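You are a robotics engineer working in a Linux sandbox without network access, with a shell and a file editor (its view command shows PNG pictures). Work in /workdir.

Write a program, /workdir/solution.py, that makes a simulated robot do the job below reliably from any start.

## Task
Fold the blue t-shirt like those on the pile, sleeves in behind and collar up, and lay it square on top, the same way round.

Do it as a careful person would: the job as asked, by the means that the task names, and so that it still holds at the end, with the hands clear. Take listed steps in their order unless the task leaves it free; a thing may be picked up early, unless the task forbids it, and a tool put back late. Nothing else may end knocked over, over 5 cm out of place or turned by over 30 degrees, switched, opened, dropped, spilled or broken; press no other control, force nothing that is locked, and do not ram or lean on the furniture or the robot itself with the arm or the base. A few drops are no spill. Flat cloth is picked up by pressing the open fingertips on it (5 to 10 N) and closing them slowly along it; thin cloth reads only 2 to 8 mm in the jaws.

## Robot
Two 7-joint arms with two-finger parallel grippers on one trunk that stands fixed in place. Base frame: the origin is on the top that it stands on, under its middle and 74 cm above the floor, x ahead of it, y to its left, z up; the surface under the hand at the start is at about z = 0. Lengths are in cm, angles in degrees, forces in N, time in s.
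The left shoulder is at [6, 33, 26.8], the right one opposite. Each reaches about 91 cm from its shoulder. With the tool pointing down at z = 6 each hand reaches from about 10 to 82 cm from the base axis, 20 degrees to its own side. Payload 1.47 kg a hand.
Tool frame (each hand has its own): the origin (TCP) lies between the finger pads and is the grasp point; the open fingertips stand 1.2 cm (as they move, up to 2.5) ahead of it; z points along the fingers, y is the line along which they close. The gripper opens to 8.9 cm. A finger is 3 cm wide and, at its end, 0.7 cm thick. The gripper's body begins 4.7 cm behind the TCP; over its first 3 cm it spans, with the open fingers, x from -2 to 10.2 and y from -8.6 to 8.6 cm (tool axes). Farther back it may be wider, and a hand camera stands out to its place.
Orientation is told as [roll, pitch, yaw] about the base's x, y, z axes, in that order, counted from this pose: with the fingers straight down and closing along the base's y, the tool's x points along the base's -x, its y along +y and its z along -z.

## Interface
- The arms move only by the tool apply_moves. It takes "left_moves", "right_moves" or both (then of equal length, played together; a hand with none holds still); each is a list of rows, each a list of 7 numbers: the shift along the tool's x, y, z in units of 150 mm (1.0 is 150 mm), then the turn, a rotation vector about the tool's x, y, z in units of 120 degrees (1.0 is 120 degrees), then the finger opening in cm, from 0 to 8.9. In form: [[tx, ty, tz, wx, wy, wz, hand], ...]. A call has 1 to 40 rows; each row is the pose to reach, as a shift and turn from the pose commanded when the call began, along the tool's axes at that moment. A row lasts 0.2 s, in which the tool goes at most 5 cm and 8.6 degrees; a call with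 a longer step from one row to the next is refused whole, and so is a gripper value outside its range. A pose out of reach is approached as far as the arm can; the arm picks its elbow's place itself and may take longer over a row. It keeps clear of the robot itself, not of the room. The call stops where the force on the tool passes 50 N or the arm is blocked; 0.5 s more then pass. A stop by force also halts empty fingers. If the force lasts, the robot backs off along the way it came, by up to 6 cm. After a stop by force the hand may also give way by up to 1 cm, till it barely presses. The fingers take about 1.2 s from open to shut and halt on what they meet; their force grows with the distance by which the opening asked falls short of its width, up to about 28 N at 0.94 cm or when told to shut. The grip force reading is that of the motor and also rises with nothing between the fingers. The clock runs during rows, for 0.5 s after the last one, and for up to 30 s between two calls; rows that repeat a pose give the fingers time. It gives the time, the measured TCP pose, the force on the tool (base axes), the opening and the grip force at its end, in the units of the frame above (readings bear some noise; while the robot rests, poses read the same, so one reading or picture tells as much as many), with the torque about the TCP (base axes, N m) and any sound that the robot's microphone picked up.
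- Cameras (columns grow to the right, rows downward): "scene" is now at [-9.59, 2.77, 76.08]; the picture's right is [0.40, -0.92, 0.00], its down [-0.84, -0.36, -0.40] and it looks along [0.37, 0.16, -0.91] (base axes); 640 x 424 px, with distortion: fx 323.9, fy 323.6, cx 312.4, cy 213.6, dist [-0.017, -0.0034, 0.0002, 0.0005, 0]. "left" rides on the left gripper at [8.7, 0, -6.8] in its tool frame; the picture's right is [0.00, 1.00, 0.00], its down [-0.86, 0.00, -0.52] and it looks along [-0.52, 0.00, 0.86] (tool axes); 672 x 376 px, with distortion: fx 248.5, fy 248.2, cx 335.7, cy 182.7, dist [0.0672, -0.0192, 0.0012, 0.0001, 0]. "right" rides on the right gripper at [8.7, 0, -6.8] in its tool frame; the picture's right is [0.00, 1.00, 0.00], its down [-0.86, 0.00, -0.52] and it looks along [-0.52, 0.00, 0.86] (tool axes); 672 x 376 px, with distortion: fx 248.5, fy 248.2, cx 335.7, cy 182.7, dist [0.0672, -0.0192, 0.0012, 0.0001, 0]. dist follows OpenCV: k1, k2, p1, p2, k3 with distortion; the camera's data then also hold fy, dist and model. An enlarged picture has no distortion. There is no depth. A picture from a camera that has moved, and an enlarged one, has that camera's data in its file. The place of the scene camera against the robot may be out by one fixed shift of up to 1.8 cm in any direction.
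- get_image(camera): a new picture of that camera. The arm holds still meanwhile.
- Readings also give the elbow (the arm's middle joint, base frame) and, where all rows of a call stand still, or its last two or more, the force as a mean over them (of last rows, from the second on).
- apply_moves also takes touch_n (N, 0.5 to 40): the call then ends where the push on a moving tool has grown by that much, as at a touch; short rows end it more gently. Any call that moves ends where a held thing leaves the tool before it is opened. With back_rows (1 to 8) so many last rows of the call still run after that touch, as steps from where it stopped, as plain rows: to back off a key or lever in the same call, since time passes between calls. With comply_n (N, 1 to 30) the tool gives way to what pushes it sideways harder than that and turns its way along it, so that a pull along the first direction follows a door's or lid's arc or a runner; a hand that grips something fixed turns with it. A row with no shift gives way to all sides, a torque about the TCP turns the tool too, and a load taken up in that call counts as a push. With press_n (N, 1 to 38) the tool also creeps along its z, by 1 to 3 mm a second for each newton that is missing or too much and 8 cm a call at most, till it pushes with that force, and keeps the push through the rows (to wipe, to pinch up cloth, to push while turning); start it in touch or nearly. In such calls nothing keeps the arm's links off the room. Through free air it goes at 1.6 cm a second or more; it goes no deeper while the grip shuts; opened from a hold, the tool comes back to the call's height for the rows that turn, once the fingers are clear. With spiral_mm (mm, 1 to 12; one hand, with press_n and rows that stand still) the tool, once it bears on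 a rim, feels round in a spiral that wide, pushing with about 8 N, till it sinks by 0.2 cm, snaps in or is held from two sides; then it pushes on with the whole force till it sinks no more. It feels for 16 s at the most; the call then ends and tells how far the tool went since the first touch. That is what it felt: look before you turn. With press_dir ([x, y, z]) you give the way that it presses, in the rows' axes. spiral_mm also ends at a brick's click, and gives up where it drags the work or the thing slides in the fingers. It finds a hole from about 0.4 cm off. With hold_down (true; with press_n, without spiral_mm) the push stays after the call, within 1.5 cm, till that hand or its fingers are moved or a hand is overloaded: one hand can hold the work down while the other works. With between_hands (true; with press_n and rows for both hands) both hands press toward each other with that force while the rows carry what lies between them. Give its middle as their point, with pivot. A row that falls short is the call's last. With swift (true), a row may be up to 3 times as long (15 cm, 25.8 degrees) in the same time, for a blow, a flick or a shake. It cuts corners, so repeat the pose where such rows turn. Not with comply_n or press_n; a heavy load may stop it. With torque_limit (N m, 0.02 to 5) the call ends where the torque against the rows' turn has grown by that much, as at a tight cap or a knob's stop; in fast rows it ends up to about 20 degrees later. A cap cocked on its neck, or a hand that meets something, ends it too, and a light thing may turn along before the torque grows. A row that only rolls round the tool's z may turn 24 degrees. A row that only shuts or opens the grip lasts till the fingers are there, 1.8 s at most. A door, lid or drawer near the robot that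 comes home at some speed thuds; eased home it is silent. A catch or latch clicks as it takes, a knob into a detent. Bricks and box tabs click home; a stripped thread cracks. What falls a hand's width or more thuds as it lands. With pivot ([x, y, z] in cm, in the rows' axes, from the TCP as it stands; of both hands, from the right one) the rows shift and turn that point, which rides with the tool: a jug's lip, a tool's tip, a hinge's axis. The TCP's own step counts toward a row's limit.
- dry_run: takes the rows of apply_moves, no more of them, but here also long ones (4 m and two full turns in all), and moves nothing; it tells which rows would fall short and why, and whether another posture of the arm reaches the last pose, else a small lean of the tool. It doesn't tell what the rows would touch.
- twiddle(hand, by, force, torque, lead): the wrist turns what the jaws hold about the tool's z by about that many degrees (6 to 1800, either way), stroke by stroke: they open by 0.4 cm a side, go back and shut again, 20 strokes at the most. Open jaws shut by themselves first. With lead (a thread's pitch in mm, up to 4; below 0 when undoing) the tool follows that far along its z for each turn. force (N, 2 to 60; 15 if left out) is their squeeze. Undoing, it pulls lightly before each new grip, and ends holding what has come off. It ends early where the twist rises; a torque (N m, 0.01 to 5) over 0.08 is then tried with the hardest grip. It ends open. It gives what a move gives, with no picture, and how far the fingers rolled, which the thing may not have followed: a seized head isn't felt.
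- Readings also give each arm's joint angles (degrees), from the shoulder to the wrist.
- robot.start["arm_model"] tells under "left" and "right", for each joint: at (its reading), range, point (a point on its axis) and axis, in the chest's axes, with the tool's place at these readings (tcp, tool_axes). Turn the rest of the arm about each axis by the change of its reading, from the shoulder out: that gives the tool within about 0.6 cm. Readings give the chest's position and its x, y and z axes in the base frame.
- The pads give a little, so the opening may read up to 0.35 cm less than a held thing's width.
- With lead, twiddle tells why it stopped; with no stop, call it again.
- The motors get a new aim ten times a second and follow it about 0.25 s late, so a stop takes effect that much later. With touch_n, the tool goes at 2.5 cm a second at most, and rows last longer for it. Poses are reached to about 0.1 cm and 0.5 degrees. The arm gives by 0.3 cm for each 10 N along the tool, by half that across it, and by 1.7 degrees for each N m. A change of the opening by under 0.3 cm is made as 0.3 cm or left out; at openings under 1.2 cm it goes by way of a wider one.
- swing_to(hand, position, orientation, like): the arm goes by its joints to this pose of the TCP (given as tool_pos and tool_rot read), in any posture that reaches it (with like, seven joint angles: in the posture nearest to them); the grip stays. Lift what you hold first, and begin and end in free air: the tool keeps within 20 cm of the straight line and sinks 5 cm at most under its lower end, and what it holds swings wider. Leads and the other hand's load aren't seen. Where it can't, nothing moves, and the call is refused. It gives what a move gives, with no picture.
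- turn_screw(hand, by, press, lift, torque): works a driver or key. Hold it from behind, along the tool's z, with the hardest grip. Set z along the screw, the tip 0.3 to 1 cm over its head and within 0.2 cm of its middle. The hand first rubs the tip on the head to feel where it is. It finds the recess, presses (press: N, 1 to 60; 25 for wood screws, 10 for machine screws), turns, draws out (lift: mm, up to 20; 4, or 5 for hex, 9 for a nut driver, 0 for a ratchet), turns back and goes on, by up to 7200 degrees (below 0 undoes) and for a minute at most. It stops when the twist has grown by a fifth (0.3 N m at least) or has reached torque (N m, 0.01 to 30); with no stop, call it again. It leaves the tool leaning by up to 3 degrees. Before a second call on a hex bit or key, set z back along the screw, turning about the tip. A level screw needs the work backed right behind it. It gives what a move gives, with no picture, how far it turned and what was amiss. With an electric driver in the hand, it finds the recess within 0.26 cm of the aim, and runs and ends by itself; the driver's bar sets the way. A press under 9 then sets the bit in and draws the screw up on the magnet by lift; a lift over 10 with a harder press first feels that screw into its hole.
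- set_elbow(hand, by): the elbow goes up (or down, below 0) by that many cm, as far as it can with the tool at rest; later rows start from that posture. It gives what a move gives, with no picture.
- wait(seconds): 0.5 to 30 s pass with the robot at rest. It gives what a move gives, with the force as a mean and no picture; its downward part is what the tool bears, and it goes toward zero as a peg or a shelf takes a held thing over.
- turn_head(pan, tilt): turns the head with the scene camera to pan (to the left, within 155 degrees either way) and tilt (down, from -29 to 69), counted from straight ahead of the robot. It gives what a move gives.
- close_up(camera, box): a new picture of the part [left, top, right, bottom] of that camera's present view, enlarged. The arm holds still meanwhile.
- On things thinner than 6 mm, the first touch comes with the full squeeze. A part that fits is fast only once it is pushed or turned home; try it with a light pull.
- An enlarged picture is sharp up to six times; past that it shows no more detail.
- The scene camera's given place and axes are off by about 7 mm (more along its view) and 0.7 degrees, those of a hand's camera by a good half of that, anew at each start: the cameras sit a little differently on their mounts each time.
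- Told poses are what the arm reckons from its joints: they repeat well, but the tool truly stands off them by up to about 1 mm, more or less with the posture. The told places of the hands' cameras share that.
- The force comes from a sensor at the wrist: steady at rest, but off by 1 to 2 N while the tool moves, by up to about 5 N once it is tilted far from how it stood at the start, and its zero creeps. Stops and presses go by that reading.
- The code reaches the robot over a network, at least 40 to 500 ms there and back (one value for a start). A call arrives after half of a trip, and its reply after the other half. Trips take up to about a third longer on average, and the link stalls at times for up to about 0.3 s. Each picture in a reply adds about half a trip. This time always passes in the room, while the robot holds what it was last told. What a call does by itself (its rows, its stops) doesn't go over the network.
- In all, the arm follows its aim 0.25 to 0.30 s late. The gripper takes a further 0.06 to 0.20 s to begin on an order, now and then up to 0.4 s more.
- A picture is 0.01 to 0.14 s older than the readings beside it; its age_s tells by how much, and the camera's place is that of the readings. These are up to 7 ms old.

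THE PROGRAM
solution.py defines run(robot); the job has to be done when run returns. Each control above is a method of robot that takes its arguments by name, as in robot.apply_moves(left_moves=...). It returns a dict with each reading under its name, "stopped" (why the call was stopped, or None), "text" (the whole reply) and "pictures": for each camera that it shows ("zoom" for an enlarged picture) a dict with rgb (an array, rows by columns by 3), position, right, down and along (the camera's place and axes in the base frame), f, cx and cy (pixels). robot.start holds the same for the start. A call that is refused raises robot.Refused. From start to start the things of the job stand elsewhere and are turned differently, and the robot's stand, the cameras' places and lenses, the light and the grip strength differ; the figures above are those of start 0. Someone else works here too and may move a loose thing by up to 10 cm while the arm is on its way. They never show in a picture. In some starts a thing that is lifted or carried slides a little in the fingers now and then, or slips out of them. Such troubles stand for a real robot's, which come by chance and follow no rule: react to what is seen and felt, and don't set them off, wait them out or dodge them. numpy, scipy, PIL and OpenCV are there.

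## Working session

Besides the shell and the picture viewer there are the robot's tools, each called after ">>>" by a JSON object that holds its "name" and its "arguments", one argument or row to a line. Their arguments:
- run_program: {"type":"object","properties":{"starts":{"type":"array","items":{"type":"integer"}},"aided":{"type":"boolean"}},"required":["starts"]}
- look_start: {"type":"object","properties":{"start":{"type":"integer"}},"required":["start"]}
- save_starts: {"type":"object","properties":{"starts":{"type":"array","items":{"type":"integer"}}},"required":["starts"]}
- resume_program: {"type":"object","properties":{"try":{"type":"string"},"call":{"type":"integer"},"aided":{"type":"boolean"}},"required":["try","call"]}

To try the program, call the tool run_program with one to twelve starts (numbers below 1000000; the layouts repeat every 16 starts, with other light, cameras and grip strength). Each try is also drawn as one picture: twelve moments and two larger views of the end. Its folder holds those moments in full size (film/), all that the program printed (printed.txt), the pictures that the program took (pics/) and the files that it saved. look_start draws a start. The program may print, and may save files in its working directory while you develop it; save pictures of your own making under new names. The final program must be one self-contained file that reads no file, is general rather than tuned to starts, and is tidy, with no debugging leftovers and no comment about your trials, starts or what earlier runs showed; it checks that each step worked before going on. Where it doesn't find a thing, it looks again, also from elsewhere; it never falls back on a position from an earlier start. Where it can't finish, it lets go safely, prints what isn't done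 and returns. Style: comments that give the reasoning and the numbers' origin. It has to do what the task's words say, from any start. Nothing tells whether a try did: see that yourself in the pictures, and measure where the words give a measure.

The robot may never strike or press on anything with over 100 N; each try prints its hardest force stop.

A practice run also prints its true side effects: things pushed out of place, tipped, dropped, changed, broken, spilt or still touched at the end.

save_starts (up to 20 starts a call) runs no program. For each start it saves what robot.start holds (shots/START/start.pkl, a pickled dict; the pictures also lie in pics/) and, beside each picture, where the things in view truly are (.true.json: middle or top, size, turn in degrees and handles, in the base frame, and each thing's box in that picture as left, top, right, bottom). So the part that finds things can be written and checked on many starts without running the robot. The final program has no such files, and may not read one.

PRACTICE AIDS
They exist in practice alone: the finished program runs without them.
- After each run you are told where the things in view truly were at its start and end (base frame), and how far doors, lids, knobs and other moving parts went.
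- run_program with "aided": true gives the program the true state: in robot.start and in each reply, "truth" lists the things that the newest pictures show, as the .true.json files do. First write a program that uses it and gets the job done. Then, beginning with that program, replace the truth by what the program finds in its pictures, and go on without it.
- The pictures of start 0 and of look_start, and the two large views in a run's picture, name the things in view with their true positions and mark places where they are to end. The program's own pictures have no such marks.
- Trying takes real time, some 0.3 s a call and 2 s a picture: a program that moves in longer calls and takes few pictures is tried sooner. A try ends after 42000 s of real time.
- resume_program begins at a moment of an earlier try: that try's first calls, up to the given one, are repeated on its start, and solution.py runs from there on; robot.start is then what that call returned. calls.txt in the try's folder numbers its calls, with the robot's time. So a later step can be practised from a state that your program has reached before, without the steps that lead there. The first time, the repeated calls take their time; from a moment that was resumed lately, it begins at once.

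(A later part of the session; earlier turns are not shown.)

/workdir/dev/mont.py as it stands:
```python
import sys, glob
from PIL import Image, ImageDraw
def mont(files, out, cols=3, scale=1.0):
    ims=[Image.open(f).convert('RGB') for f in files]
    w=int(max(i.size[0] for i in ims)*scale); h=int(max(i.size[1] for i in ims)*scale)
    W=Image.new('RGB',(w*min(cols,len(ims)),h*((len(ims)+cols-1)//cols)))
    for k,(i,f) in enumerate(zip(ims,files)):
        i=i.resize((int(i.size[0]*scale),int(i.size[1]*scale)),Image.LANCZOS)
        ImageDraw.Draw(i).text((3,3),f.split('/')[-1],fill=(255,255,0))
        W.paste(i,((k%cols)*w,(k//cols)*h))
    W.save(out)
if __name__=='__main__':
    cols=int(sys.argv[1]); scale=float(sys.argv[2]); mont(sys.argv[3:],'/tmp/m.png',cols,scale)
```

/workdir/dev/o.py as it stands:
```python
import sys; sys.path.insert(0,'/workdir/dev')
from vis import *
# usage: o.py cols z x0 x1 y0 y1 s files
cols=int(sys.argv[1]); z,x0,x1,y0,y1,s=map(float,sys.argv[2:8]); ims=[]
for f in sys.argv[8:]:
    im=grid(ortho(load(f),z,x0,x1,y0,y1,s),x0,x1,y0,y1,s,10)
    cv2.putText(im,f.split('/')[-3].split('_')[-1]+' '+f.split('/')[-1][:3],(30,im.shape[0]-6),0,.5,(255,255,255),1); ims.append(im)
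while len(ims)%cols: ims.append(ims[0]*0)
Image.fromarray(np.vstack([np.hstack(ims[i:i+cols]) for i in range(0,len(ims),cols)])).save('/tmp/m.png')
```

View /tmp/m.png

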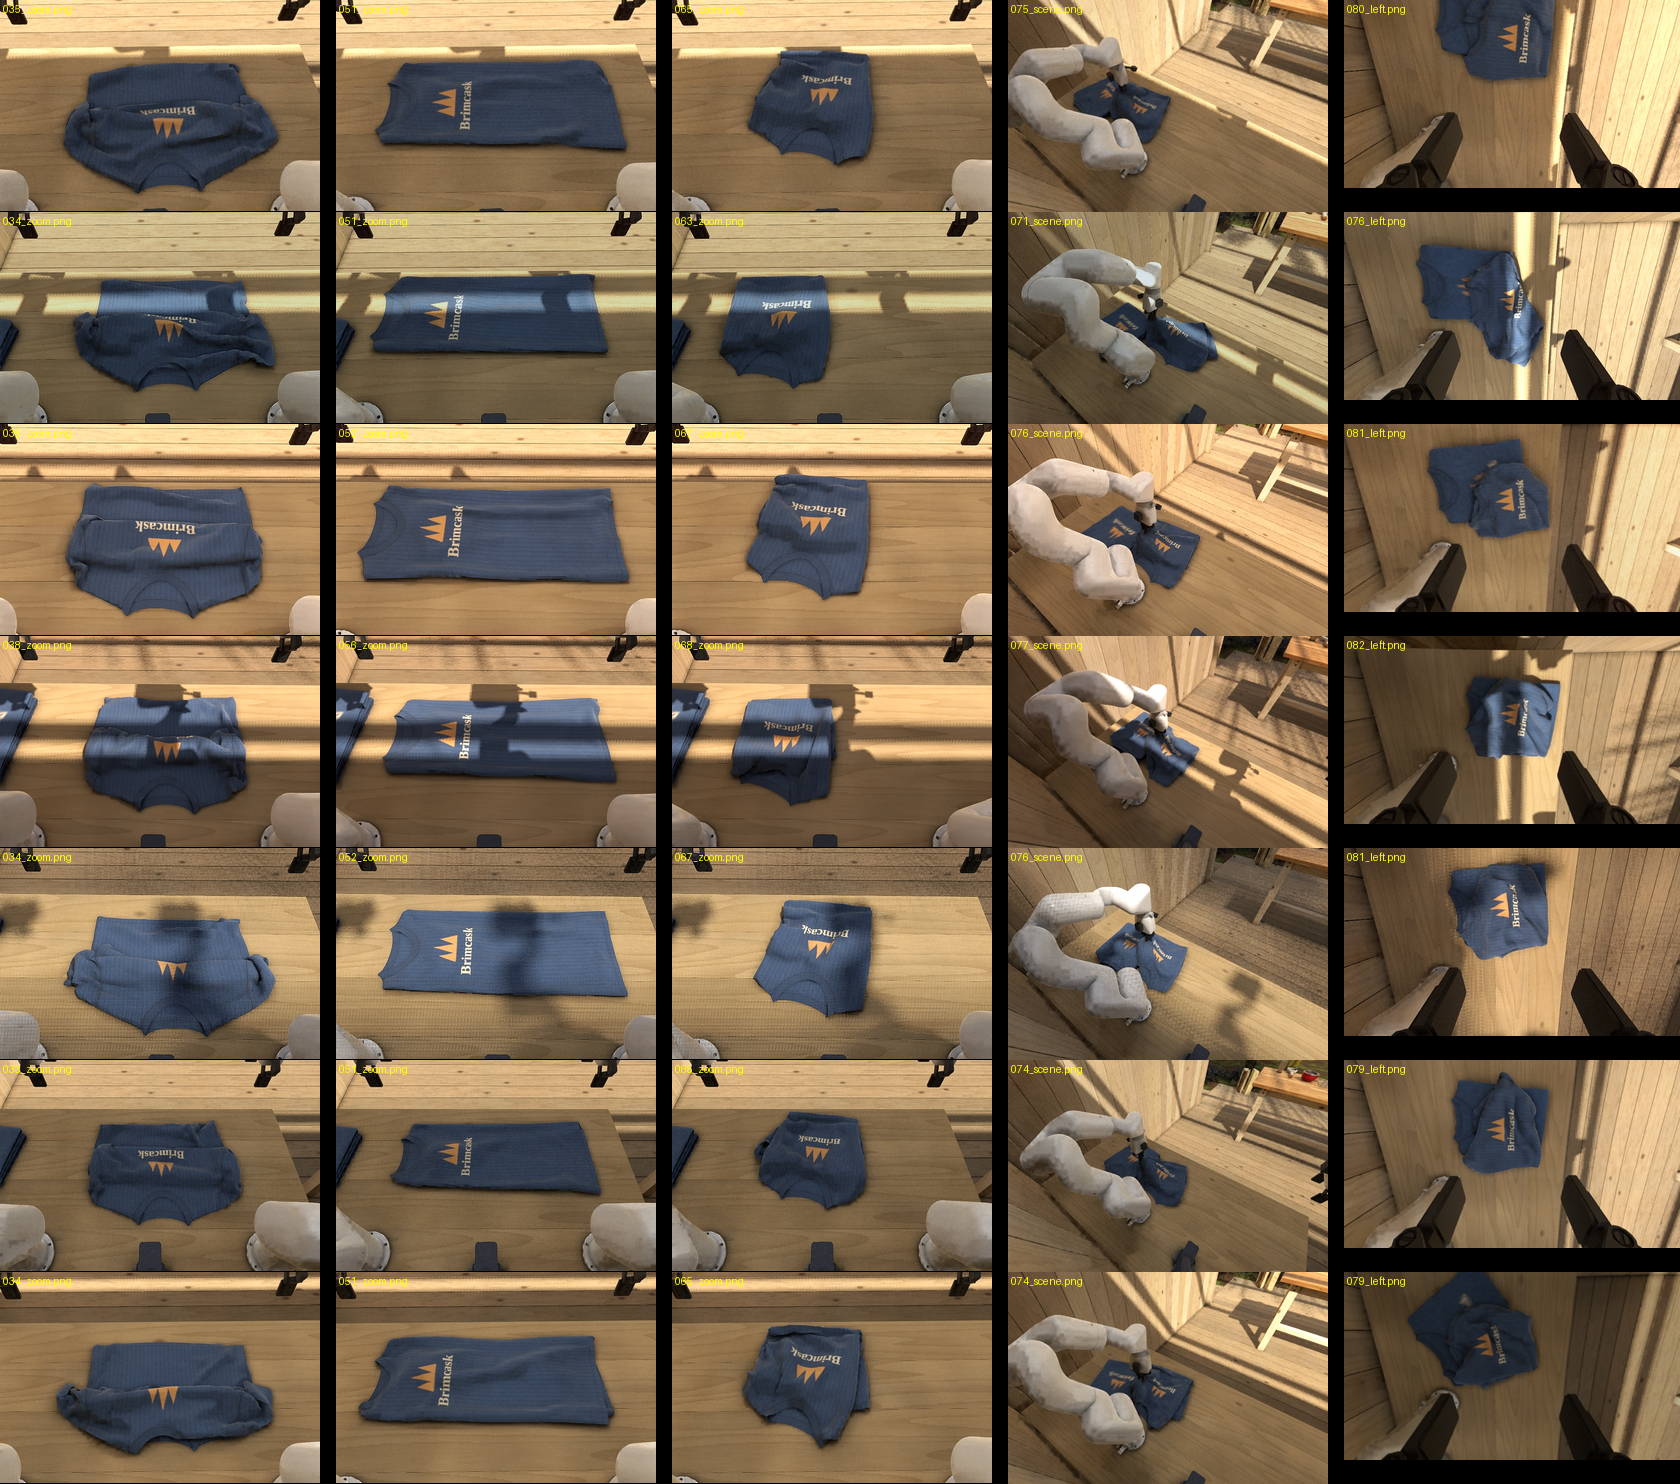

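```bash
cd /workdir && for s in 0 1 2 3 4 5 7 8; do echo "== $s"; cut -c1-235 runs/013_start$s/log.txt | sed -E 's/ex-?[0-9]+//g; s/\[42, -?27, 36\] F\[[^]]*\] w8\.[0-9]+//g' | grep -vE '^(grips)' | tail -n +1 | awk 'NR==1 || NR>=4' | cut -c1-215 | head -16 ; done | head -120; rm -f /tmp/m.png; python3 dev/mont.py 4 0.62 $(for s in 0 2 4 5 8; do z=($(ls runs/013_start$s/pics/*zoom.png)); echo ${z[2]}; done) $(for s in 1 3; do z=($(ls runs/013_start$s/pics/*zoom.png)); echo ${z[2]}; done)
```

```text
== 0
pile [ 27.1  75.1 -17.2] 34.6 27.9 t=12/18 [37, 58, 44] F[-0.7, 0.5, -0.2] w8.87  |   [[41.3, -8.5, 1.6], [46.5, 27.2, 1.6], [20.6, 43.6, 0.3], [17.8, 2.8, 0.9]] [10.5, 13.8, 0.6] 4.4
collar [29.2  2.  -1.6] 0.11 t=38/453   |   [[45.3, -21.6, 1.3], [48.0, 20.8, 0.7], [45.6, 24.9, 0.1], [42.6, -22.5, 0.1]] [30.7, 1.7, 0.2] 6.5
pinch t=48/621 [38, 23, 3] F[-0.9, 1.0, 8.6] w0.37  | [37, -19, 3] F[1.3, 0.4, 7.1] w0.40  [[43.5, -21.2, 1.3], [46.3, 20.7, 1.0], [44.4, 25.0, 0.1], [41.4, -22.6, 0.1]] [30.3, 1.6, 0.2] 6.5
laid t=59/786 [25, 18, 4] F[-1.3, -0.6, 0.9] w0.37  | [25, -24, 3] F[-0.5, 1.0, 0.2] w0.37  [[49.4, -27.4, 0.4], [46.1, 18.4, 0.2], [28.2, 24.4, 0.1], [27.0, -29.8, 0.3]] [18.3, -3.4, 0.2] 6.2
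collar [13.7 -3.2  2.1] 0.24 t=64/826   |   [[49.4, -27.4, 0.4], [46.1, 18.3, 0.2], [29.4, 24.5, 0.1], [27.5, -29.7, 0.1]] [14.8, -3.4, 0.2] 6.2
pinch t=73/954 [19, 11, 3] F[0.4, 0.0, 7.2] w0.40  | [47, 12, 3] F[-0.3, -0.5, 9.1] w0.37  [[50.1, -26.4, 0.2], [46.1, 17.3, 0.2], [28.9, 24.7, 0.1], [27.6, -29.2, 0.1]] [14.6, -1.3, 0.2] 6.0
taut 58.2 t=81/1142 [43, 26, 54] F[-0.6, -1.8, -0.9] w0.40  | [43, -32, 54] F[0.0, 1.8, -0.4] w0.37  [[39.3, -34.3, 13.1], [43.8, -32.7, 45.1], [45.7, 15.7, 33.6], [40.9, 16.4, 3.1]] [43.6, 29.3, 38.3] 53.3
laid t=87/1262 [51, 26, 3] F[-1.0, -0.8, 0.5] w0.37  | [51, -32, 3] F[-0.6, 0.8, 1.5] w0.37  [[33.4, -36.5, 0.2], [47.8, -33.5, 0.1], [35.1, 16.2, 0.6], [40.3, 15.9, 0.1]] [37.4, 29.7, 0.2] 2.8
strip [ 38.9  -2.4 -92.4] 68.5 28.6 t=94/1309   |   [[33.4, -36.5, 0.2], [47.7, -33.3, 0.2], [35.1, 16.2, 0.5], [40.3, 15.9, 0.1]] [37.4, 29.7, 0.2] 3.0
pinch t=102/1424 [50, -6, 3] F[-1.9, 0.1, 7.1] w0.47  | [28, -5, 3] F[0.1, -0.1, 6.6] w0.65  [[33.6, -35.5, 0.2], [49.0, -31.9, 0.2], [35.4, 15.1, 0.7], [40.5, 15.3, 0.1]] [38.4, 28.5, 0.2] 3.5
laid t=107/1554 [50, -12, 4] F[-1.0, 0.2, 0.0] w0.47  | [27, -12, 5] F[0.2, 0.3, 0.6] w0.47  [[33.0, 6.6, 0.1], [52.9, 9.2, 0.1], [42.9, 12.3, 1.4], [36.9, 12.7, 0.1]] [36.0, 21.0, 0.2] 4.5
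turned t=112/1688 [54, 12, 4] F[0.0, -0.2, 1.9] w0.40  | [54, -11, 4] F[0.5, 0.3, 1.2] w0.43  [[35.8, -2.2, 0.1], [37.9, 18.0, 0.1], [32.5, 8.7, 0.7], [30.9, 3.0, 0.1]] [22.8, 3.8, 0.2] 5.0
packet [ 39.5   3.  -11.7] 35.1 34.1 t=120/1744   |   [[35.8, -2.2, 0.1], [37.9, 18.0, 0.1], [32.5, 8.7, 0.7], [30.9, 3.0, 0.1]] [22.8, 3.8, 0.2] 5.1
pinch t=131/1856 [44, 16, 3] F[0.1, -1.8, 7.4] w0.78  |   [[36.0, -1.7, 0.1], [38.2, 18.6, 0.1], [32.7, 9.7, 0.8], [31.2, 3.7, 0.1]] [22.9, 4.7, 0.2] 4.4
climbing t=135/1950 [31, 61, 14] F[-0.6, -0.6, -1.3] w0.71  |   [[27.9, 45.0, 0.1], [30.4, 62.9, 4.1], [23.8, 56.6, 2.5], [21.9, 49.2, 0.8]] [16.0, 49.2, 0.2] 14.7
slid t=140/2053 [39, 86, 8] F[-1.7, -3.2, 5.1] w0.71  |   [[30.7, 61.8, 1.4], [35.3, 80.0, 4.1], [29.2, 77.0, 4.6], [27.2, 69.3, 4.0]] [21.8, 68.4, 4.1] 8.2
== 1
pile [19.  57.4 -7. ] 35.4 28.2 t=15/18 [37, 58, 44] F[-0.5, 1.0, -1.1] w8.88  |   [[46.4, -23.9, 1.6], [39.9, 11.5, 1.6], [10.1, 18.8, 0.3], [20.5, -20.8, 0.9]] [10.0, -12.7, 0.6] 4.4
collar [29.6 -0.5  3.4] 0.28 t=38/391   |   [[47.5, -22.2, 1.9], [46.5, 20.7, 0.5], [41.8, 28.3, 1.8], [43.6, -23.8, 0.1]] [31.0, 0.4, 0.2] 5.7
pinch t=46/499 [36, 21, 3] F[0.6, -0.5, 6.3] w0.28  | [39, -21, 3] F[1.9, 0.2, 7.0] w0.41  [[45.6, -22.2, 1.9], [44.8, 20.2, 0.5], [39.8, 28.0, 1.8], [42.6, -24.1, 0.1]] [31.0, 0.2, 0.2] 5.7
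laid t=57/709 [25, 18, 4] F[-0.6, -0.5, 0.3] w0.28  | [25, -24, 4] F[-0.5, 0.8, 1.7] w0.36  [[49.4, -27.9, 0.6], [49.7, 16.1, 0.2], [33.1, 24.7, 1.0], [23.1, -29.2, 0.1]] [18.8, -2.4, 0.2] 6.2
collar [15.8 -3.5  5.6] 0.39 t=61/743   |   [[49.4, -27.8, 0.6], [49.7, 16.1, 0.2], [34.7, 24.9, 1.0], [23.7, -28.9, 0.1]] [16.8, -2.6, 0.2] 6.0
pinch t=74/896 [24, 11, 3] F[-0.4, 0.5, 7.9] w0.48  | [48, 12, 3] F[0.1, -1.5, 8.6] w0.60  [[50.6, -26.7, 0.4], [49.8, 13.4, 0.1], [33.4, 24.7, 0.3], [23.9, -28.3, 0.1]] [15.7, -0.6, 0.2] 5.7
taut 57.8 t=81/1091 [43, 26, 54] F[0.5, -2.1, -0.8] w0.43  | [43, -32, 54] F[0.3, 2.1, -0.7] w0.48  [[41.6, -30.6, 10.6], [43.1, -32.5, 48.1], [44.7, 17.6, 33.4], [42.7, 22.1, 2.9]] [43.1, 33.0, 38.5] 53.2
laid t=87/1219 [51, 26, 3] F[0.0, -1.8, -0.4] w0.43  | [52, -31, 3] F[0.0, 0.9, 1.1] w0.48  [[38.8, -31.2, 0.2], [47.7, -32.1, 0.9], [35.2, 18.2, 0.5], [42.0, 21.0, 0.1]] [38.1, 33.7, 0.2] 3.1
strip [ 38.5   0.8 -90. ] 70.2 27.8 t=95/1264   |   [[38.8, -31.2, 0.2], [47.8, -32.0, 1.0], [35.2, 18.1, 0.5], [42.0, 20.9, 0.1]] [38.2, 33.7, 0.2] 3.0
pinch t=103/1385 [50, -1, 3] F[-0.8, 1.8, 7.3] w0.43  | [29, -1, 3] F[0.3, -0.7, 6.6] w0.52  [[38.6, -29.3, 0.2], [47.8, -30.3, 1.0], [35.3, 16.9, 0.5], [42.2, 19.7, 0.1]] [38.7, 32.4, 0.2] 3.0
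turned t=110/1580 [52, 27, 3] F[-0.6, -0.6, 2.5] w0.41  | [52, 5, 3] F[-0.6, 0.0, 2.9] w0.43  [[34.1, 12.6, 0.1], [34.1, 24.2, 0.3], [30.9, 14.5, 2.6], [31.0, 13.3, 0.1]] [19.1, 16.5, 0.2] 5.8
packet [33.8 14.9  0. ] 36.2 31.5 t=118/1635   |   [[34.1, 12.6, 0.1], [34.1, 24.2, 0.4], [30.6, 14.4, 2.5], [31.0, 13.3, 0.1]] [19.1, 16.5, 0.2] 5.7
pinch t=127/1767 [35, 27, 4] F[-1.7, -0.4, 8.6] w0.48  |   [[34.1, 12.6, 0.1], [34.6, 23.9, 0.1], [30.8, 14.9, 3.0], [31.0, 13.3, 0.1]] [19.2, 16.9, 0.2] 5.0
climbing t=129/1829 [32, 42, 14] F[0.4, -0.5, -0.2] w0.48  |   [[33.5, 15.1, 0.1], [31.6, 26.0, 0.6], [30.5, 31.4, 2.5], [30.4, 15.0, 0.1]] [20.7, 30.3, 0.2] 13.4
slid t=134/1929 [35, 68, 8] F[-0.5, -1.7, 2.1] w0.48  |   [[34.9, 30.1, 0.2], [31.4, 38.4, 0.7], [30.9, 54.5, 4.8], [32.2, 28.4, 0.1]] [21.5, 51.7, 4.1] 7.7
end t=138/1975 [37, 58, 44] F[0.1, 1.0, -1.0] w8.88  |   [[34.9, 30.1, 0.2], [31.4, 38.4, 0.7], [30.9, 54.4, 4.6], [32.2, 28.4, 0.1]] [21.4, 51.6, 4.1] 7.7
== 2
pile [23.7 59.  -5. ] 34.7 27.5 t=15/18 [37, 58, 44] F[-0.1, 0.3, -0.2] w8.88  |   [[49.5, -14.8, 1.6], [45.1, 21.0, 1.6], [15.7, 30.0, 0.3], [23.8, -10.1, 0.9]] [13.8, -1.4, 0.6] 4.4
collar [29.9 -0.4  1.1] 0.20 t=38/386   |   [[46.9, -21.1, 1.2], [46.8, 20.6, 0.6], [41.6, 28.9, 2.0], [43.6, -23.7, 0.1]] [31.0, 0.9, 0.2] 5.6
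pinch t=50/562 [37, 21, 3] F[0.1, -2.7, 7.6] w0.36  | [38, -21, 3] F[-0.8, 2.3, 7.5] w0.48  [[47.0, -21.3, 1.3], [46.8, 20.6, 0.6], [41.0, 28.0, 1.8], [43.8, -23.4, 0.1]] [32.1, 0.8, 0.2] 5.6
laid t=61/736 [25, 17, 4] F[0.2, -0.3, 0.0] w0.33  | [25, -23, 4] F[-0.3, 0.6, 0.5] w0.33  [[52.1, -26.5, 0.3], [52.9, 17.5, 1.0], [29.5, 17.0, 0.7], [30.0, -19.7, 0.8]] [17.6, -1.8, 0.2] 5.5
collar [16.6 -2.4  0.6] 0.30 t=66/763   |   [[52.1, -26.5, 0.3], [52.9, 17.5, 1.0], [29.3, 17.0, 0.6], [29.7, -19.8, 0.5]] [17.3, -1.7, 0.2] 5.6
pinch t=77/954 [24, 11, 3] F[0.5, -0.4, 6.9] w0.36  | [50, 12, 3] F[-0.4, -0.9, 7.7] w0.68  [[52.9, -25.5, 0.2], [53.2, 15.9, 1.3], [29.5, 17.1, 0.6], [29.8, -19.0, 0.1]] [17.0, 0.7, 0.2] 5.7
taut 58.6 t=85/1133 [43, 26, 54] F[0.1, -2.0, -1.1] w0.36  | [43, -32, 54] F[-0.4, 2.5, -1.2] w0.60  [[41.1, -33.3, 13.4], [44.6, -35.1, 46.1], [44.5, 17.9, 32.2], [43.1, 19.9, 4.4]] [43.0, 31.8, 39.9] 53.5
laid t=91/1244 [51, 26, 3] F[-0.4, -0.8, 0.6] w0.36  | [52, -32, 3] F[-1.3, 1.4, 1.6] w0.52  [[34.2, -33.8, 0.6], [46.7, -34.5, 0.7], [32.4, 17.7, 0.5], [44.7, 19.5, 0.2]] [39.0, 31.6, 0.2] 3.4
strip [ 38.1  -1.3 -90.5] 69.3 28.0 t=98/1295   |   [[34.2, -33.8, 0.7], [46.5, -34.3, 0.8], [32.4, 17.7, 0.5], [44.7, 19.5, 0.4]] [39.0, 31.6, 0.2] 2.4
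pinch t=109/1526 [49, -4, 3] F[-0.7, 0.9, 7.1] w0.72  | [28, -4, 3] F[-0.3, -0.4, 7.1] w0.64  [[34.4, -32.6, 0.8], [46.9, -32.8, 0.8], [32.8, 16.1, 0.5], [45.1, 17.6, 0.4]] [39.8, 29.9, 0.2] 3.2
laid t=114/1650 [49, -11, 5] F[-0.3, 0.6, -0.1] w0.72  | [27, -11, 5] F[-0.7, 1.0, 0.5] w0.48  [[33.9, 4.6, 0.4], [46.3, 3.6, 0.2], [32.8, 9.7, 2.9], [41.0, 11.4, 0.1]] [38.3, 22.1, 0.2] 4.0
turned t=118/1778 [53, 13, 4] F[0.2, 0.2, 2.3] w0.60  | [53, -9, 4] F[-0.7, 0.3, 1.3] w0.44  [[39.1, -1.2, 0.5], [42.8, 10.9, 0.3], [33.8, -1.1, 3.0], [34.3, 7.1, 0.1]] [23.4, 6.9, 0.2] 4.5
packet [38.6  3.1 -7.3] 35.5 30.2 t=126/1833   |   [[39.1, -1.2, 0.5], [42.8, 10.9, 0.2], [33.9, -1.1, 3.0], [34.3, 7.1, 0.1]] [23.4, 6.9, 0.2] 4.5
pinch t=136/1963 [42, 14, 4] F[-0.7, 0.1, 10.4] w0.85  |   [[39.3, -1.1, 0.4], [43.1, 11.3, 0.1], [34.1, -0.7, 2.9], [34.3, 7.4, 0.1]] [23.2, 7.2, 0.2] 4.9
climbing t=139/2041 [32, 44, 11] F[-0.1, -0.9, -0.9] w0.81  |   [[32.3, 28.7, 0.4], [28.6, 41.2, 0.6], [27.2, 27.8, 3.0], [25.7, 35.9, 1.4]] [17.3, 35.0, 0.2] 11.7
slid t=144/2147 [34, 70, 8] F[-1.0, -4.5, 8.2] w0.75  |   [[35.8, 48.5, 0.2], [30.4, 60.8, 4.9], [31.3, 52.4, 5.9], [30.2, 56.1, 4.0]] [24.4, 55.0, 4.1] 8.7
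== 3
pile [36.8 56.  -4.8] 35.3 27.9 t=17/20 [37, 58, 44] F[0.5, -0.1, 0.1] w8.89  |   [[51.4, -18.8, 1.6], [39.8, 15.4, 1.6], [9.2, 18.2, 0.3], [25.3, -19.4, 0.9]] [13.7, -13.0, 0.6] 4.4
collar [28.2  0.3  0.5] 0.16 t=48/528   |   [[46.8, -22.0, 0.6], [47.1, 19.9, 1.5], [45.9, 25.0, 0.1], [42.1, -24.3, 0.1]] [30.0, 0.5, 0.2] 5.9
pinch t=62/705 [36, 20, 3] F[-0.5, -2.1, 8.5] w0.53  | [36, -19, 3] F[0.1, 2.8, 5.8] w0.34  [[46.6, -21.9, 0.6], [47.0, 19.7, 1.5], [45.8, 25.0, 0.1], [42.1, -23.7, 0.1]] [31.1, 0.0, 0.2] 5.8
laid t=74/896 [23, 15, 4] F[-0.3, -1.2, 1.1] w0.49  | [23, -21, 3] F[-0.6, 1.3, 0.7] w0.34  [[52.9, -27.9, 0.2], [52.8, 16.8, 0.2], [29.0, 17.7, 0.9], [28.2, -23.4, 0.1]] [17.6, -3.7, 0.6] 6.8
collar [14.9 -3.9  0.5] 0.21 t=81/968   |   [[52.9, -27.9, 0.2], [52.8, 16.8, 0.2], [29.1, 17.7, 0.9], [28.2, -23.4, 0.1]] [17.1, -3.9, 0.2] 6.8
pinch t=96/1195 [21, 10, 3] F[-0.4, -0.4, 6.0] w0.46  | [49, 11, 3] F[-0.4, -1.3, 8.5] w0.65  [[53.5, -27.8, 0.2], [53.2, 14.7, 0.3], [29.0, 17.7, 0.8], [28.1, -23.3, 0.1]] [16.8, -1.4, 0.2] 6.5
taut 60.2 t=106/1424 [43, 27, 54] F[0.0, -1.9, -0.6] w0.42  | [43, -33, 54] F[-0.1, 2.3, -0.9] w0.57  [[40.8, -35.2, 13.1], [45.0, -37.6, 46.8], [45.6, 15.2, 33.8], [41.8, 17.6, 4.1]] [42.3, 29.4, 38.6] 53.7
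laid t=113/1589 [52, 27, 3] F[0.0, -1.0, 0.8] w0.42  | [52, -33, 3] F[0.0, 1.0, 0.7] w0.53  [[34.2, -36.3, 0.2], [48.3, -37.0, 0.4], [34.5, 14.7, 1.0], [43.1, 17.5, 0.1]] [37.9, 29.7, 0.2] 3.1
strip [ 38.7  -2.2 -90.8] 68.5 28.8 t=121/1653   |   [[34.2, -36.3, 0.2], [48.2, -37.0, 0.3], [34.4, 14.7, 1.0], [43.1, 17.5, 0.1]] [37.8, 29.8, 0.2] 2.6
pinch t=131/1777 [48, -5, 3] F[-0.1, 0.6, 6.2] w0.53  | [28, -5, 3] F[0.0, -0.5, 7.0] w0.65  [[33.5, -34.7, 0.2], [47.4, -35.7, 0.2], [34.5, 13.5, 1.0], [43.3, 16.2, 0.1]] [38.3, 28.4, 0.2] 2.7
turned t=138/1966 [52, 23, 3] F[-1.4, 0.1, 2.2] w0.49  | [52, 1, 3] F[-1.7, 0.9, 2.9] w0.57  [[34.1, 7.8, 0.1], [31.7, 19.7, 0.2], [31.4, 9.3, 2.7], [26.6, 11.5, 1.1]] [21.0, 15.8, 0.2] 5.9
packet [34.2 12.1  1. ] 34.7 30.4 t=147/2021   |   [[34.1, 7.8, 0.1], [31.7, 19.7, 0.2], [31.3, 9.3, 2.7], [26.6, 11.5, 0.9]] [21.0, 15.8, 0.2] 5.9
pinch t=160/2152 [36, 23, 3] F[0.1, -0.3, 10.6] w1.10  |   [[34.2, 8.2, 0.1], [31.7, 19.9, 0.1], [31.5, 10.0, 2.3], [26.7, 12.1, 0.6]] [21.0, 16.3, 0.2] 5.2
climbing t=163/2210 [37, 41, 14] F[-0.3, -0.3, -0.9] w0.99  |   [[33.1, 29.1, 0.1], [30.3, 41.4, 3.7], [30.6, 31.2, 2.9], [25.9, 33.6, 1.5]] [21.3, 38.4, 1.0] 14.2
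slid t=169/2346 [39, 67, 8] F[-0.5, -4.0, 4.9] w0.99  |   [[30.4, 40.4, 1.8], [32.0, 59.9, 4.5], [33.9, 53.6, 5.9], [28.5, 49.9, 4.0]] [23.4, 57.1, 4.4] 9.7
end t=176/2408 [37, 58, 44] F[0.3, -0.2, -0.1] w8.89  |   [[30.4, 40.5, 1.7], [31.9, 59.9, 4.4], [33.8, 53.5, 6.0], [28.5, 49.9, 4.0]] [23.4, 57.0, 4.4] 9.6
== 4
pile [32.2 64.5  4.5] 35.7 28.1 t=11/14 [37, 58, 44] F[0.0, -0.4, -0.2] w8.88  |   [[52.2, -6.9, 1.6], [46.1, 28.6, 1.6], [16.4, 36.3, 0.3], [26.3, -3.4, 0.9]] [15.9, 4.8, 0.6] 4.4
collar [29.1 -2.5  3.5] 0.08 t=34/370   |   [[46.3, -21.1, 1.6], [46.1, 17.8, 0.5], [43.0, 24.4, 0.4], [44.2, -23.6, 0.1]] [30.4, -2.4, 0.2] 5.8
pinch t=44/564 [36, 20, 3] F[0.2, 0.8, 6.9] w0.37  | [38, -24, 3] F[1.4, 0.6, 6.9] w0.44  [[44.5, -21.3, 1.4], [44.3, 17.6, 0.6], [42.0, 24.5, 0.1], [42.4, -23.7, 0.1]] [29.8, -2.6, 0.2] 6.0
laid t=55/751 [25, 19, 4] F[-0.5, -0.8, 0.5] w0.37  | [25, -25, 4] F[-0.3, 1.2, 0.2] w0.37  [[49.7, -25.5, 0.5], [49.8, 20.8, 0.2], [26.3, 24.1, 0.9], [31.2, -30.5, 0.2]] [17.7, -3.3, 0.2] 5.2
collar [14.4 -3.7  0.5] 0.19 t=60/789   |   [[49.7, -25.5, 0.4], [49.8, 20.8, 0.3], [26.6, 24.2, 0.9], [32.8, -30.7, 0.3]] [15.6, -3.8, 0.2] 5.1
pinch t=72/980 [20, 11, 3] F[0.1, 0.0, 4.5] w0.48  | [48, 11, 3] F[0.0, 0.1, 8.4] w0.44  [[50.2, -25.1, 0.2], [50.6, 18.0, 0.5], [26.4, 24.2, 0.8], [32.9, -30.7, 0.1]] [15.3, -1.3, 0.2] 5.0
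taut 63.1 t=80/1165 [43, 29, 54] F[0.0, -2.4, -0.9] w0.48  | [43, -35, 54] F[-0.2, 2.3, -0.4] w0.44  [[42.3, -34.0, 15.4], [44.8, -35.4, 44.1], [44.9, 19.2, 33.4], [41.0, 17.9, 3.6]] [43.8, 31.9, 38.8] 53.8
laid t=86/1273 [52, 28, 3] F[-0.4, -1.0, 0.6] w0.48  | [51, -34, 3] F[0.0, 2.1, -0.1] w0.44  [[32.2, -34.6, 0.2], [45.8, -35.1, 0.2], [34.0, 19.4, 0.5], [41.6, 17.3, 0.1]] [37.6, 32.0, 0.2] 3.1
strip [ 38.5  -0.2 -90.8] 68.9 28.2 t=94/1330   |   [[32.3, -34.5, 0.2], [45.7, -34.6, 0.2], [33.9, 19.3, 0.5], [41.6, 17.3, 0.1]] [37.5, 32.0, 0.2] 2.4
pinch t=106/1551 [49, -4, 3] F[0.2, 0.3, 6.7] w0.70  | [27, -4, 3] F[-0.5, -0.8, 6.8] w0.22  [[32.6, -32.9, 0.2], [46.1, -32.8, 0.2], [34.3, 18.2, 0.5], [41.9, 15.9, 0.1]] [38.4, 30.6, 0.2] 2.7
laid t=111/1680 [49, -11, 5] F[-0.3, -0.1, 0.1] w0.67  | [26, -11, 5] F[0.3, 0.0, 0.5] w0.22  [[32.1, 7.7, 0.1], [46.3, 5.8, 0.1], [35.7, 12.4, 2.5], [34.1, 13.1, 0.1]] [38.9, 23.3, 0.2] 4.6
turned t=116/1808 [53, 14, 4] F[0.9, -0.5, 1.5] w0.59  | [53, -10, 4] F[0.4, 0.8, 0.3] w0.22  [[35.0, -1.6, 0.2], [40.0, 11.4, 0.2], [31.3, 2.5, 2.7], [29.6, 1.5, 0.1]] [21.8, 8.1, 0.2] 5.3
packet [ 38.1   4.4 -13.1] 36.5 30.9 t=124/1857   |   [[35.0, -1.6, 0.2], [40.0, 11.4, 0.2], [31.3, 2.5, 2.7], [29.6, 1.5, 0.1]] [21.8, 8.1, 0.2] 5.2
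pinch t=134/1970 [42, 15, 4] F[0.4, -2.6, 9.1] w0.78  |   [[35.1, -1.4, 0.1], [40.7, 12.4, 0.1], [31.7, 2.9, 2.5], [29.8, 1.8, 0.1]] [21.8, 8.4, 0.2] 5.2
climbing t=138/2053 [35, 50, 17] F[-0.1, -0.4, -0.8] w0.67  |   [[32.2, 36.4, 0.2], [30.4, 50.6, 5.0], [27.7, 39.3, 3.4], [27.7, 38.1, 0.1]] [19.5, 43.4, 0.5] 17.8
slid t=143/2150 [33, 76, 8] F[-0.3, -5.6, 6.9] w0.78  |   [[29.1, 49.1, 0.4], [31.6, 67.4, 4.5], [28.0, 59.8, 6.4], [30.4, 49.2, 4.9]] [19.8, 59.1, 4.1] 9.2
== 5
pile [32.  62.7 -4.9] 35.1 27.6 t=11/15 [37, 58, 44] F[0.1, -0.5, -0.1] w8.88  |   [[50.9, -6.9, 1.6], [46.6, 28.9, 1.6], [17.4, 38.1, 0.3], [25.2, -2.1, 0.9]] [15.3, 6.6, 0.6] 4.4
collar [29.1  1.2 -2.8] 0.17 t=33/367   |   [[47.5, -20.8, 0.6], [46.8, 19.1, 0.8], [40.7, 27.2, 1.5], [42.9, -24.5, 0.1]] [30.6, 0.7, 0.2] 6.5
pinch t=42/473 [38, 22, 3] F[-0.2, -1.4, 7.0] w0.36  | [36, -20, 3] F[-0.8, 2.4, 8.3] w0.40  [[47.6, -20.8, 1.2], [46.7, 19.0, 0.9], [40.3, 26.7, 1.5], [42.7, -23.9, 0.1]] [31.4, 0.4, 0.2] 6.5
laid t=52/689 [23, 17, 3] F[0.3, -1.2, 0.7] w0.32  | [23, -23, 3] F[-0.2, 1.0, -0.3] w0.40  [[53.7, -24.4, 0.9], [49.6, 18.9, 0.1], [32.3, 20.9, 0.7], [32.3, -27.4, 0.7]] [16.7, -3.7, 0.2] 4.7
collar [14.7 -3.8 -0.6] 0.11 t=58/715   |   [[53.7, -24.4, 0.9], [49.6, 18.9, 0.1], [32.3, 20.8, 0.7], [32.3, -27.3, 0.8]] [16.3, -3.8, 0.2] 4.7
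pinch t=69/843 [21, 10, 3] F[0.6, -0.1, 3.9] w0.44  | [49, 11, 3] F[0.8, 0.8, 7.0] w0.36  [[54.6, -24.9, 0.5], [51.3, 17.4, 0.8], [32.7, 20.9, 0.7], [32.4, -26.6, 0.8]] [15.9, -2.2, 0.2] 4.7
taut 59.9 t=77/1038 [43, 27, 54] F[0.3, -2.2, -0.6] w0.40  | [43, -33, 54] F[0.0, 2.7, -0.7] w0.32  [[40.6, -35.9, 14.7], [46.3, -34.8, 44.5], [45.2, 17.2, 32.2], [39.5, 15.2, 3.9]] [43.9, 30.2, 37.5] 53.0
laid t=83/1160 [52, 26, 3] F[0.4, -1.0, 0.9] w0.40  | [52, -33, 3] F[-0.5, 1.3, 0.2] w0.32  [[33.0, -37.1, 0.2], [47.4, -34.6, 0.1], [32.3, 17.4, 1.4], [36.3, 14.5, 0.2]] [36.5, 30.1, 0.2] 2.9
strip [ 37.8  -2.5 -90. ] 68.2 27.8 t=90/1204   |   [[33.0, -37.0, 0.2], [47.4, -34.6, 0.1], [32.2, 17.3, 1.5], [36.3, 14.4, 0.1]] [36.6, 29.9, 0.2] 3.1
pinch t=99/1330 [48, -6, 3] F[-0.8, 1.0, 7.6] w0.44  | [28, -5, 3] F[0.2, 0.5, 7.8] w0.48  [[33.3, -35.7, 0.2], [47.8, -33.2, 0.1], [32.6, 16.1, 1.3], [36.6, 13.3, 0.1]] [37.4, 28.7, 0.2] 3.2
laid t=104/1477 [48, -12, 5] F[0.1, 0.6, 0.2] w0.44  | [27, -13, 5] F[0.5, 0.6, 0.2] w0.40  [[28.0, 10.3, 0.2], [53.8, 11.8, 0.2], [47.6, 15.9, 1.9], [27.4, 13.2, 0.1]] [36.2, 21.2, 0.2] 5.3
turned t=108/1621 [53, 11, 4] F[1.7, -0.4, 3.4] w0.40  | [53, -10, 4] F[0.7, 0.7, 0.6] w0.36  [[30.3, -5.5, 0.2], [35.6, 19.9, 0.2], [30.0, 15.0, 0.6], [27.6, -5.4, 0.1]] [22.3, 5.0, 0.2] 5.1
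packet [ 38.5   4.7 -10.6] 35.2 38.4 t=116/1679   |   [[30.3, -5.5, 0.2], [35.6, 19.9, 0.2], [30.0, 15.0, 0.6], [27.6, -5.4, 0.1]] [22.3, 5.0, 0.2] 5.2
pinch t=124/1780 [43, 19, 3] F[0.9, 0.0, 10.2] w0.76  |   [[30.3, -5.5, 0.2], [36.4, 20.3, 0.2], [30.8, 16.0, 0.8], [27.6, -5.3, 0.1]] [22.7, 5.9, 0.2] 5.2
climbing t=128/1858 [32, 52, 14] F[0.3, -1.0, -0.4] w0.72  |   [[26.7, 25.0, 0.2], [29.2, 48.8, 3.9], [26.9, 46.3, 0.2], [24.2, 24.4, 0.1]] [18.8, 34.9, 0.2] 13.5
slid t=133/1960 [35, 78, 8] F[0.1, -3.0, 2.4] w0.72  |   [[22.2, 48.5, 0.2], [31.1, 71.1, 4.0], [27.8, 64.8, 4.0], [23.1, 47.8, 3.8]] [23.7, 53.4, 4.1] 9.5
== 7
pile [ 30.   58.8 -14.8] 35.3 28.1 t=16/20 [37, 58, 44] F[-0.1, 0.1, -0.5] w8.87  |   [[50.0, -18.6, 1.6], [45.0, 17.1, 1.6], [15.6, 25.6, 0.3], [24.3, -14.4, 0.9]] [14.2, -5.9, 0.6] 4.4
collar [29.   1.3 -2. ] 0.13 t=39/403   |   [[46.6, -20.6, 1.6], [47.2, 21.6, 1.0], [45.2, 25.5, 0.2], [42.1, -24.5, 0.1]] [30.8, 1.0, 0.2] 6.7
pinch t=46/484 [37, 21, 3] F[1.3, -0.6, 7.1] w0.36  | [36, -19, 3] F[0.4, -1.7, 7.9] w0.00  [[45.9, -20.5, 1.6], [46.3, 21.4, 1.1], [44.6, 25.6, 0.1], [41.8, -24.5, 0.1]] [30.4, 1.3, 0.2] 6.7
== 8
pile [22.7 58.7 17.7] 35.1 27.8 t=13/19 [37, 58, 44] F[0.0, 0.3, 0.4] w8.88  |   [[46.4, -24.8, 1.6], [47.3, 11.2, 1.6], [19.6, 24.4, 0.3], [21.7, -16.4, 0.9]] [13.1, -6.4, 0.6] 4.4
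collar [29.   0.6  1.2] 0.20 t=35/376   |   [[46.8, -18.3, 0.8], [49.0, 17.3, 1.7], [41.7, 27.5, 0.4], [42.9, -23.3, 0.1]] [30.3, 1.6, 0.2] 6.6
pinch t=45/554 [37, 24, 3] F[0.7, 0.5, 6.9] w0.18  | [38, -22, 3] F[1.0, 0.4, 5.8] w0.48  [[45.3, -18.3, 0.9], [47.9, 17.4, 1.7], [39.1, 28.1, 0.1], [41.7, -23.8, 0.1]] [29.8, 1.1, 0.2] 6.6
laid t=56/732 [25, 20, 4] F[-0.2, -0.1, 0.1] w0.18  | [25, -26, 4] F[0.3, -0.7, 0.1] w0.33  [[49.5, -29.1, 0.7], [49.6, 16.1, 0.2], [31.7, 25.9, 0.6], [29.4, -33.7, 0.1]] [20.3, -3.4, 0.2] 6.6
collar [19.2 -7.7 -3.9] 0.96 t=60/764   |   [[49.5, -29.0, 0.7], [49.6, 16.1, 0.3], [33.6, 25.6, 0.7], [31.7, -33.7, 0.1]] [20.2, -3.5, 0.2] 6.5
pinch t=71/935 [24, 11, 3] F[-1.3, -1.2, 8.1] w0.48  | [48, 11, 3] F[-0.7, -0.1, 7.4] w0.52  [[50.7, -27.8, 0.8], [50.0, 14.4, 0.2], [32.6, 25.8, 0.5], [31.1, -32.6, 0.1]] [19.8, -1.9, 0.2] 6.3
taut 58.7 t=78/1121 [43, 26, 54] F[-0.2, -2.6, -0.9] w0.41  | [43, -32, 54] F[0.2, 2.7, -0.1] w0.44  [[38.8, -31.1, 13.2], [43.7, -33.5, 48.1], [47.4, 19.4, 34.8], [37.8, 18.2, 3.5]] [46.6, 29.1, 37.4] 53.3
laid t=84/1238 [52, 26, 3] F[-0.5, -1.1, 0.4] w0.37  | [51, -32, 3] F[0.6, -0.1, 1.0] w0.33  [[35.3, -32.1, 0.2], [47.3, -32.8, 0.1], [38.7, 19.9, 1.4], [38.0, 18.4, 0.4]] [36.9, 31.1, 0.2] 3.4
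strip [ 38.6   0.  -90. ] 67.8 28.5 t=92/1279   |   [[35.2, -32.1, 0.2], [47.4, -32.5, 0.2], [38.5, 19.9, 1.5], [37.9, 18.4, 0.3]] [36.8, 31.2, 0.2] 3.4
pinch t=100/1407 [50, -3, 3] F[-0.9, 0.7, 6.8] w0.37  | [28, -3, 3] F[0.4, 0.9, 6.6] w0.41  [[34.8, -30.2, 0.2], [48.5, -30.7, 0.2], [38.6, 18.3, 1.5], [38.1, 17.0, 0.2]] [37.3, 29.7, 0.2] 3.4
laid t=105/1526 [50, -10, 4] F[-0.1, 0.1, -0.2] w0.37  | [28, -10, 5] F[0.1, 0.7, 0.7] w0.33  [[24.2, 15.2, 0.2], [50.2, 9.2, 0.2], [39.1, 12.6, 2.9], [38.1, 14.4, 0.1]] [35.6, 23.2, 0.2] 5.1
turned t=109/1642 [54, 14, 4] F[0.9, -0.1, 2.1] w0.37  | [54, -8, 4] F[1.1, -0.9, 1.8] w0.33  [[28.3, -6.8, 0.2], [41.0, 16.7, 0.2], [34.5, 6.8, 3.0], [32.6, 6.3, 0.1]] [23.7, 6.2, 0.2] 5.0
packet [38.3  4.3 -3.4] 36.9 34.8 t=116/1697   |   [[28.3, -6.8, 0.2], [40.9, 16.7, 0.2], [34.6, 6.8, 3.0], [32.6, 6.3, 0.1]] [23.7, 6.2, 0.2] 4.9
```

View /tmp/m.png

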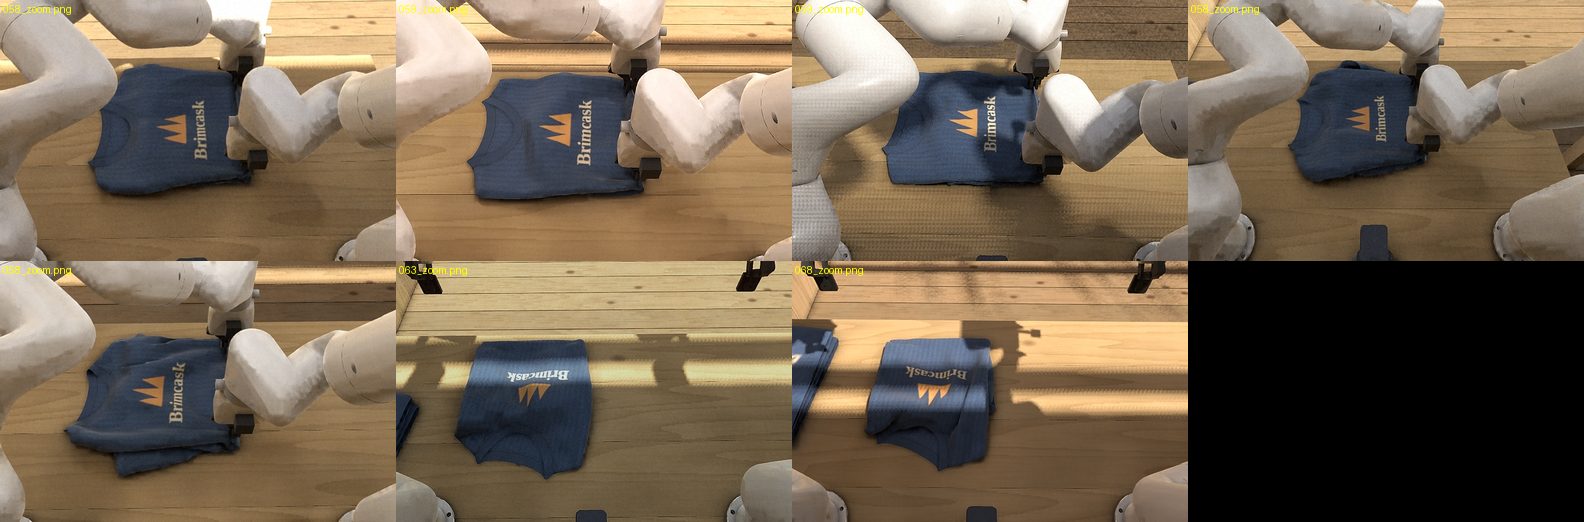

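```bash
cd /workdir
rm -f /tmp/m.png; python3 dev/o.py 4 3.9 -8 62 28 110 4.5 $(for s in 2 1 0 8; do ls runs/013_start$s/pics/*left.png | sed -n 2p; done) $(for s in 2 1 0 8; do ls runs/013_start$s/pics/*left.png | tail -1; done) $(for s in 3 4 5 7; do ls runs/013_start$s/pics/*left.png | sed -n 2p; done)
```

```text
(no output)
```

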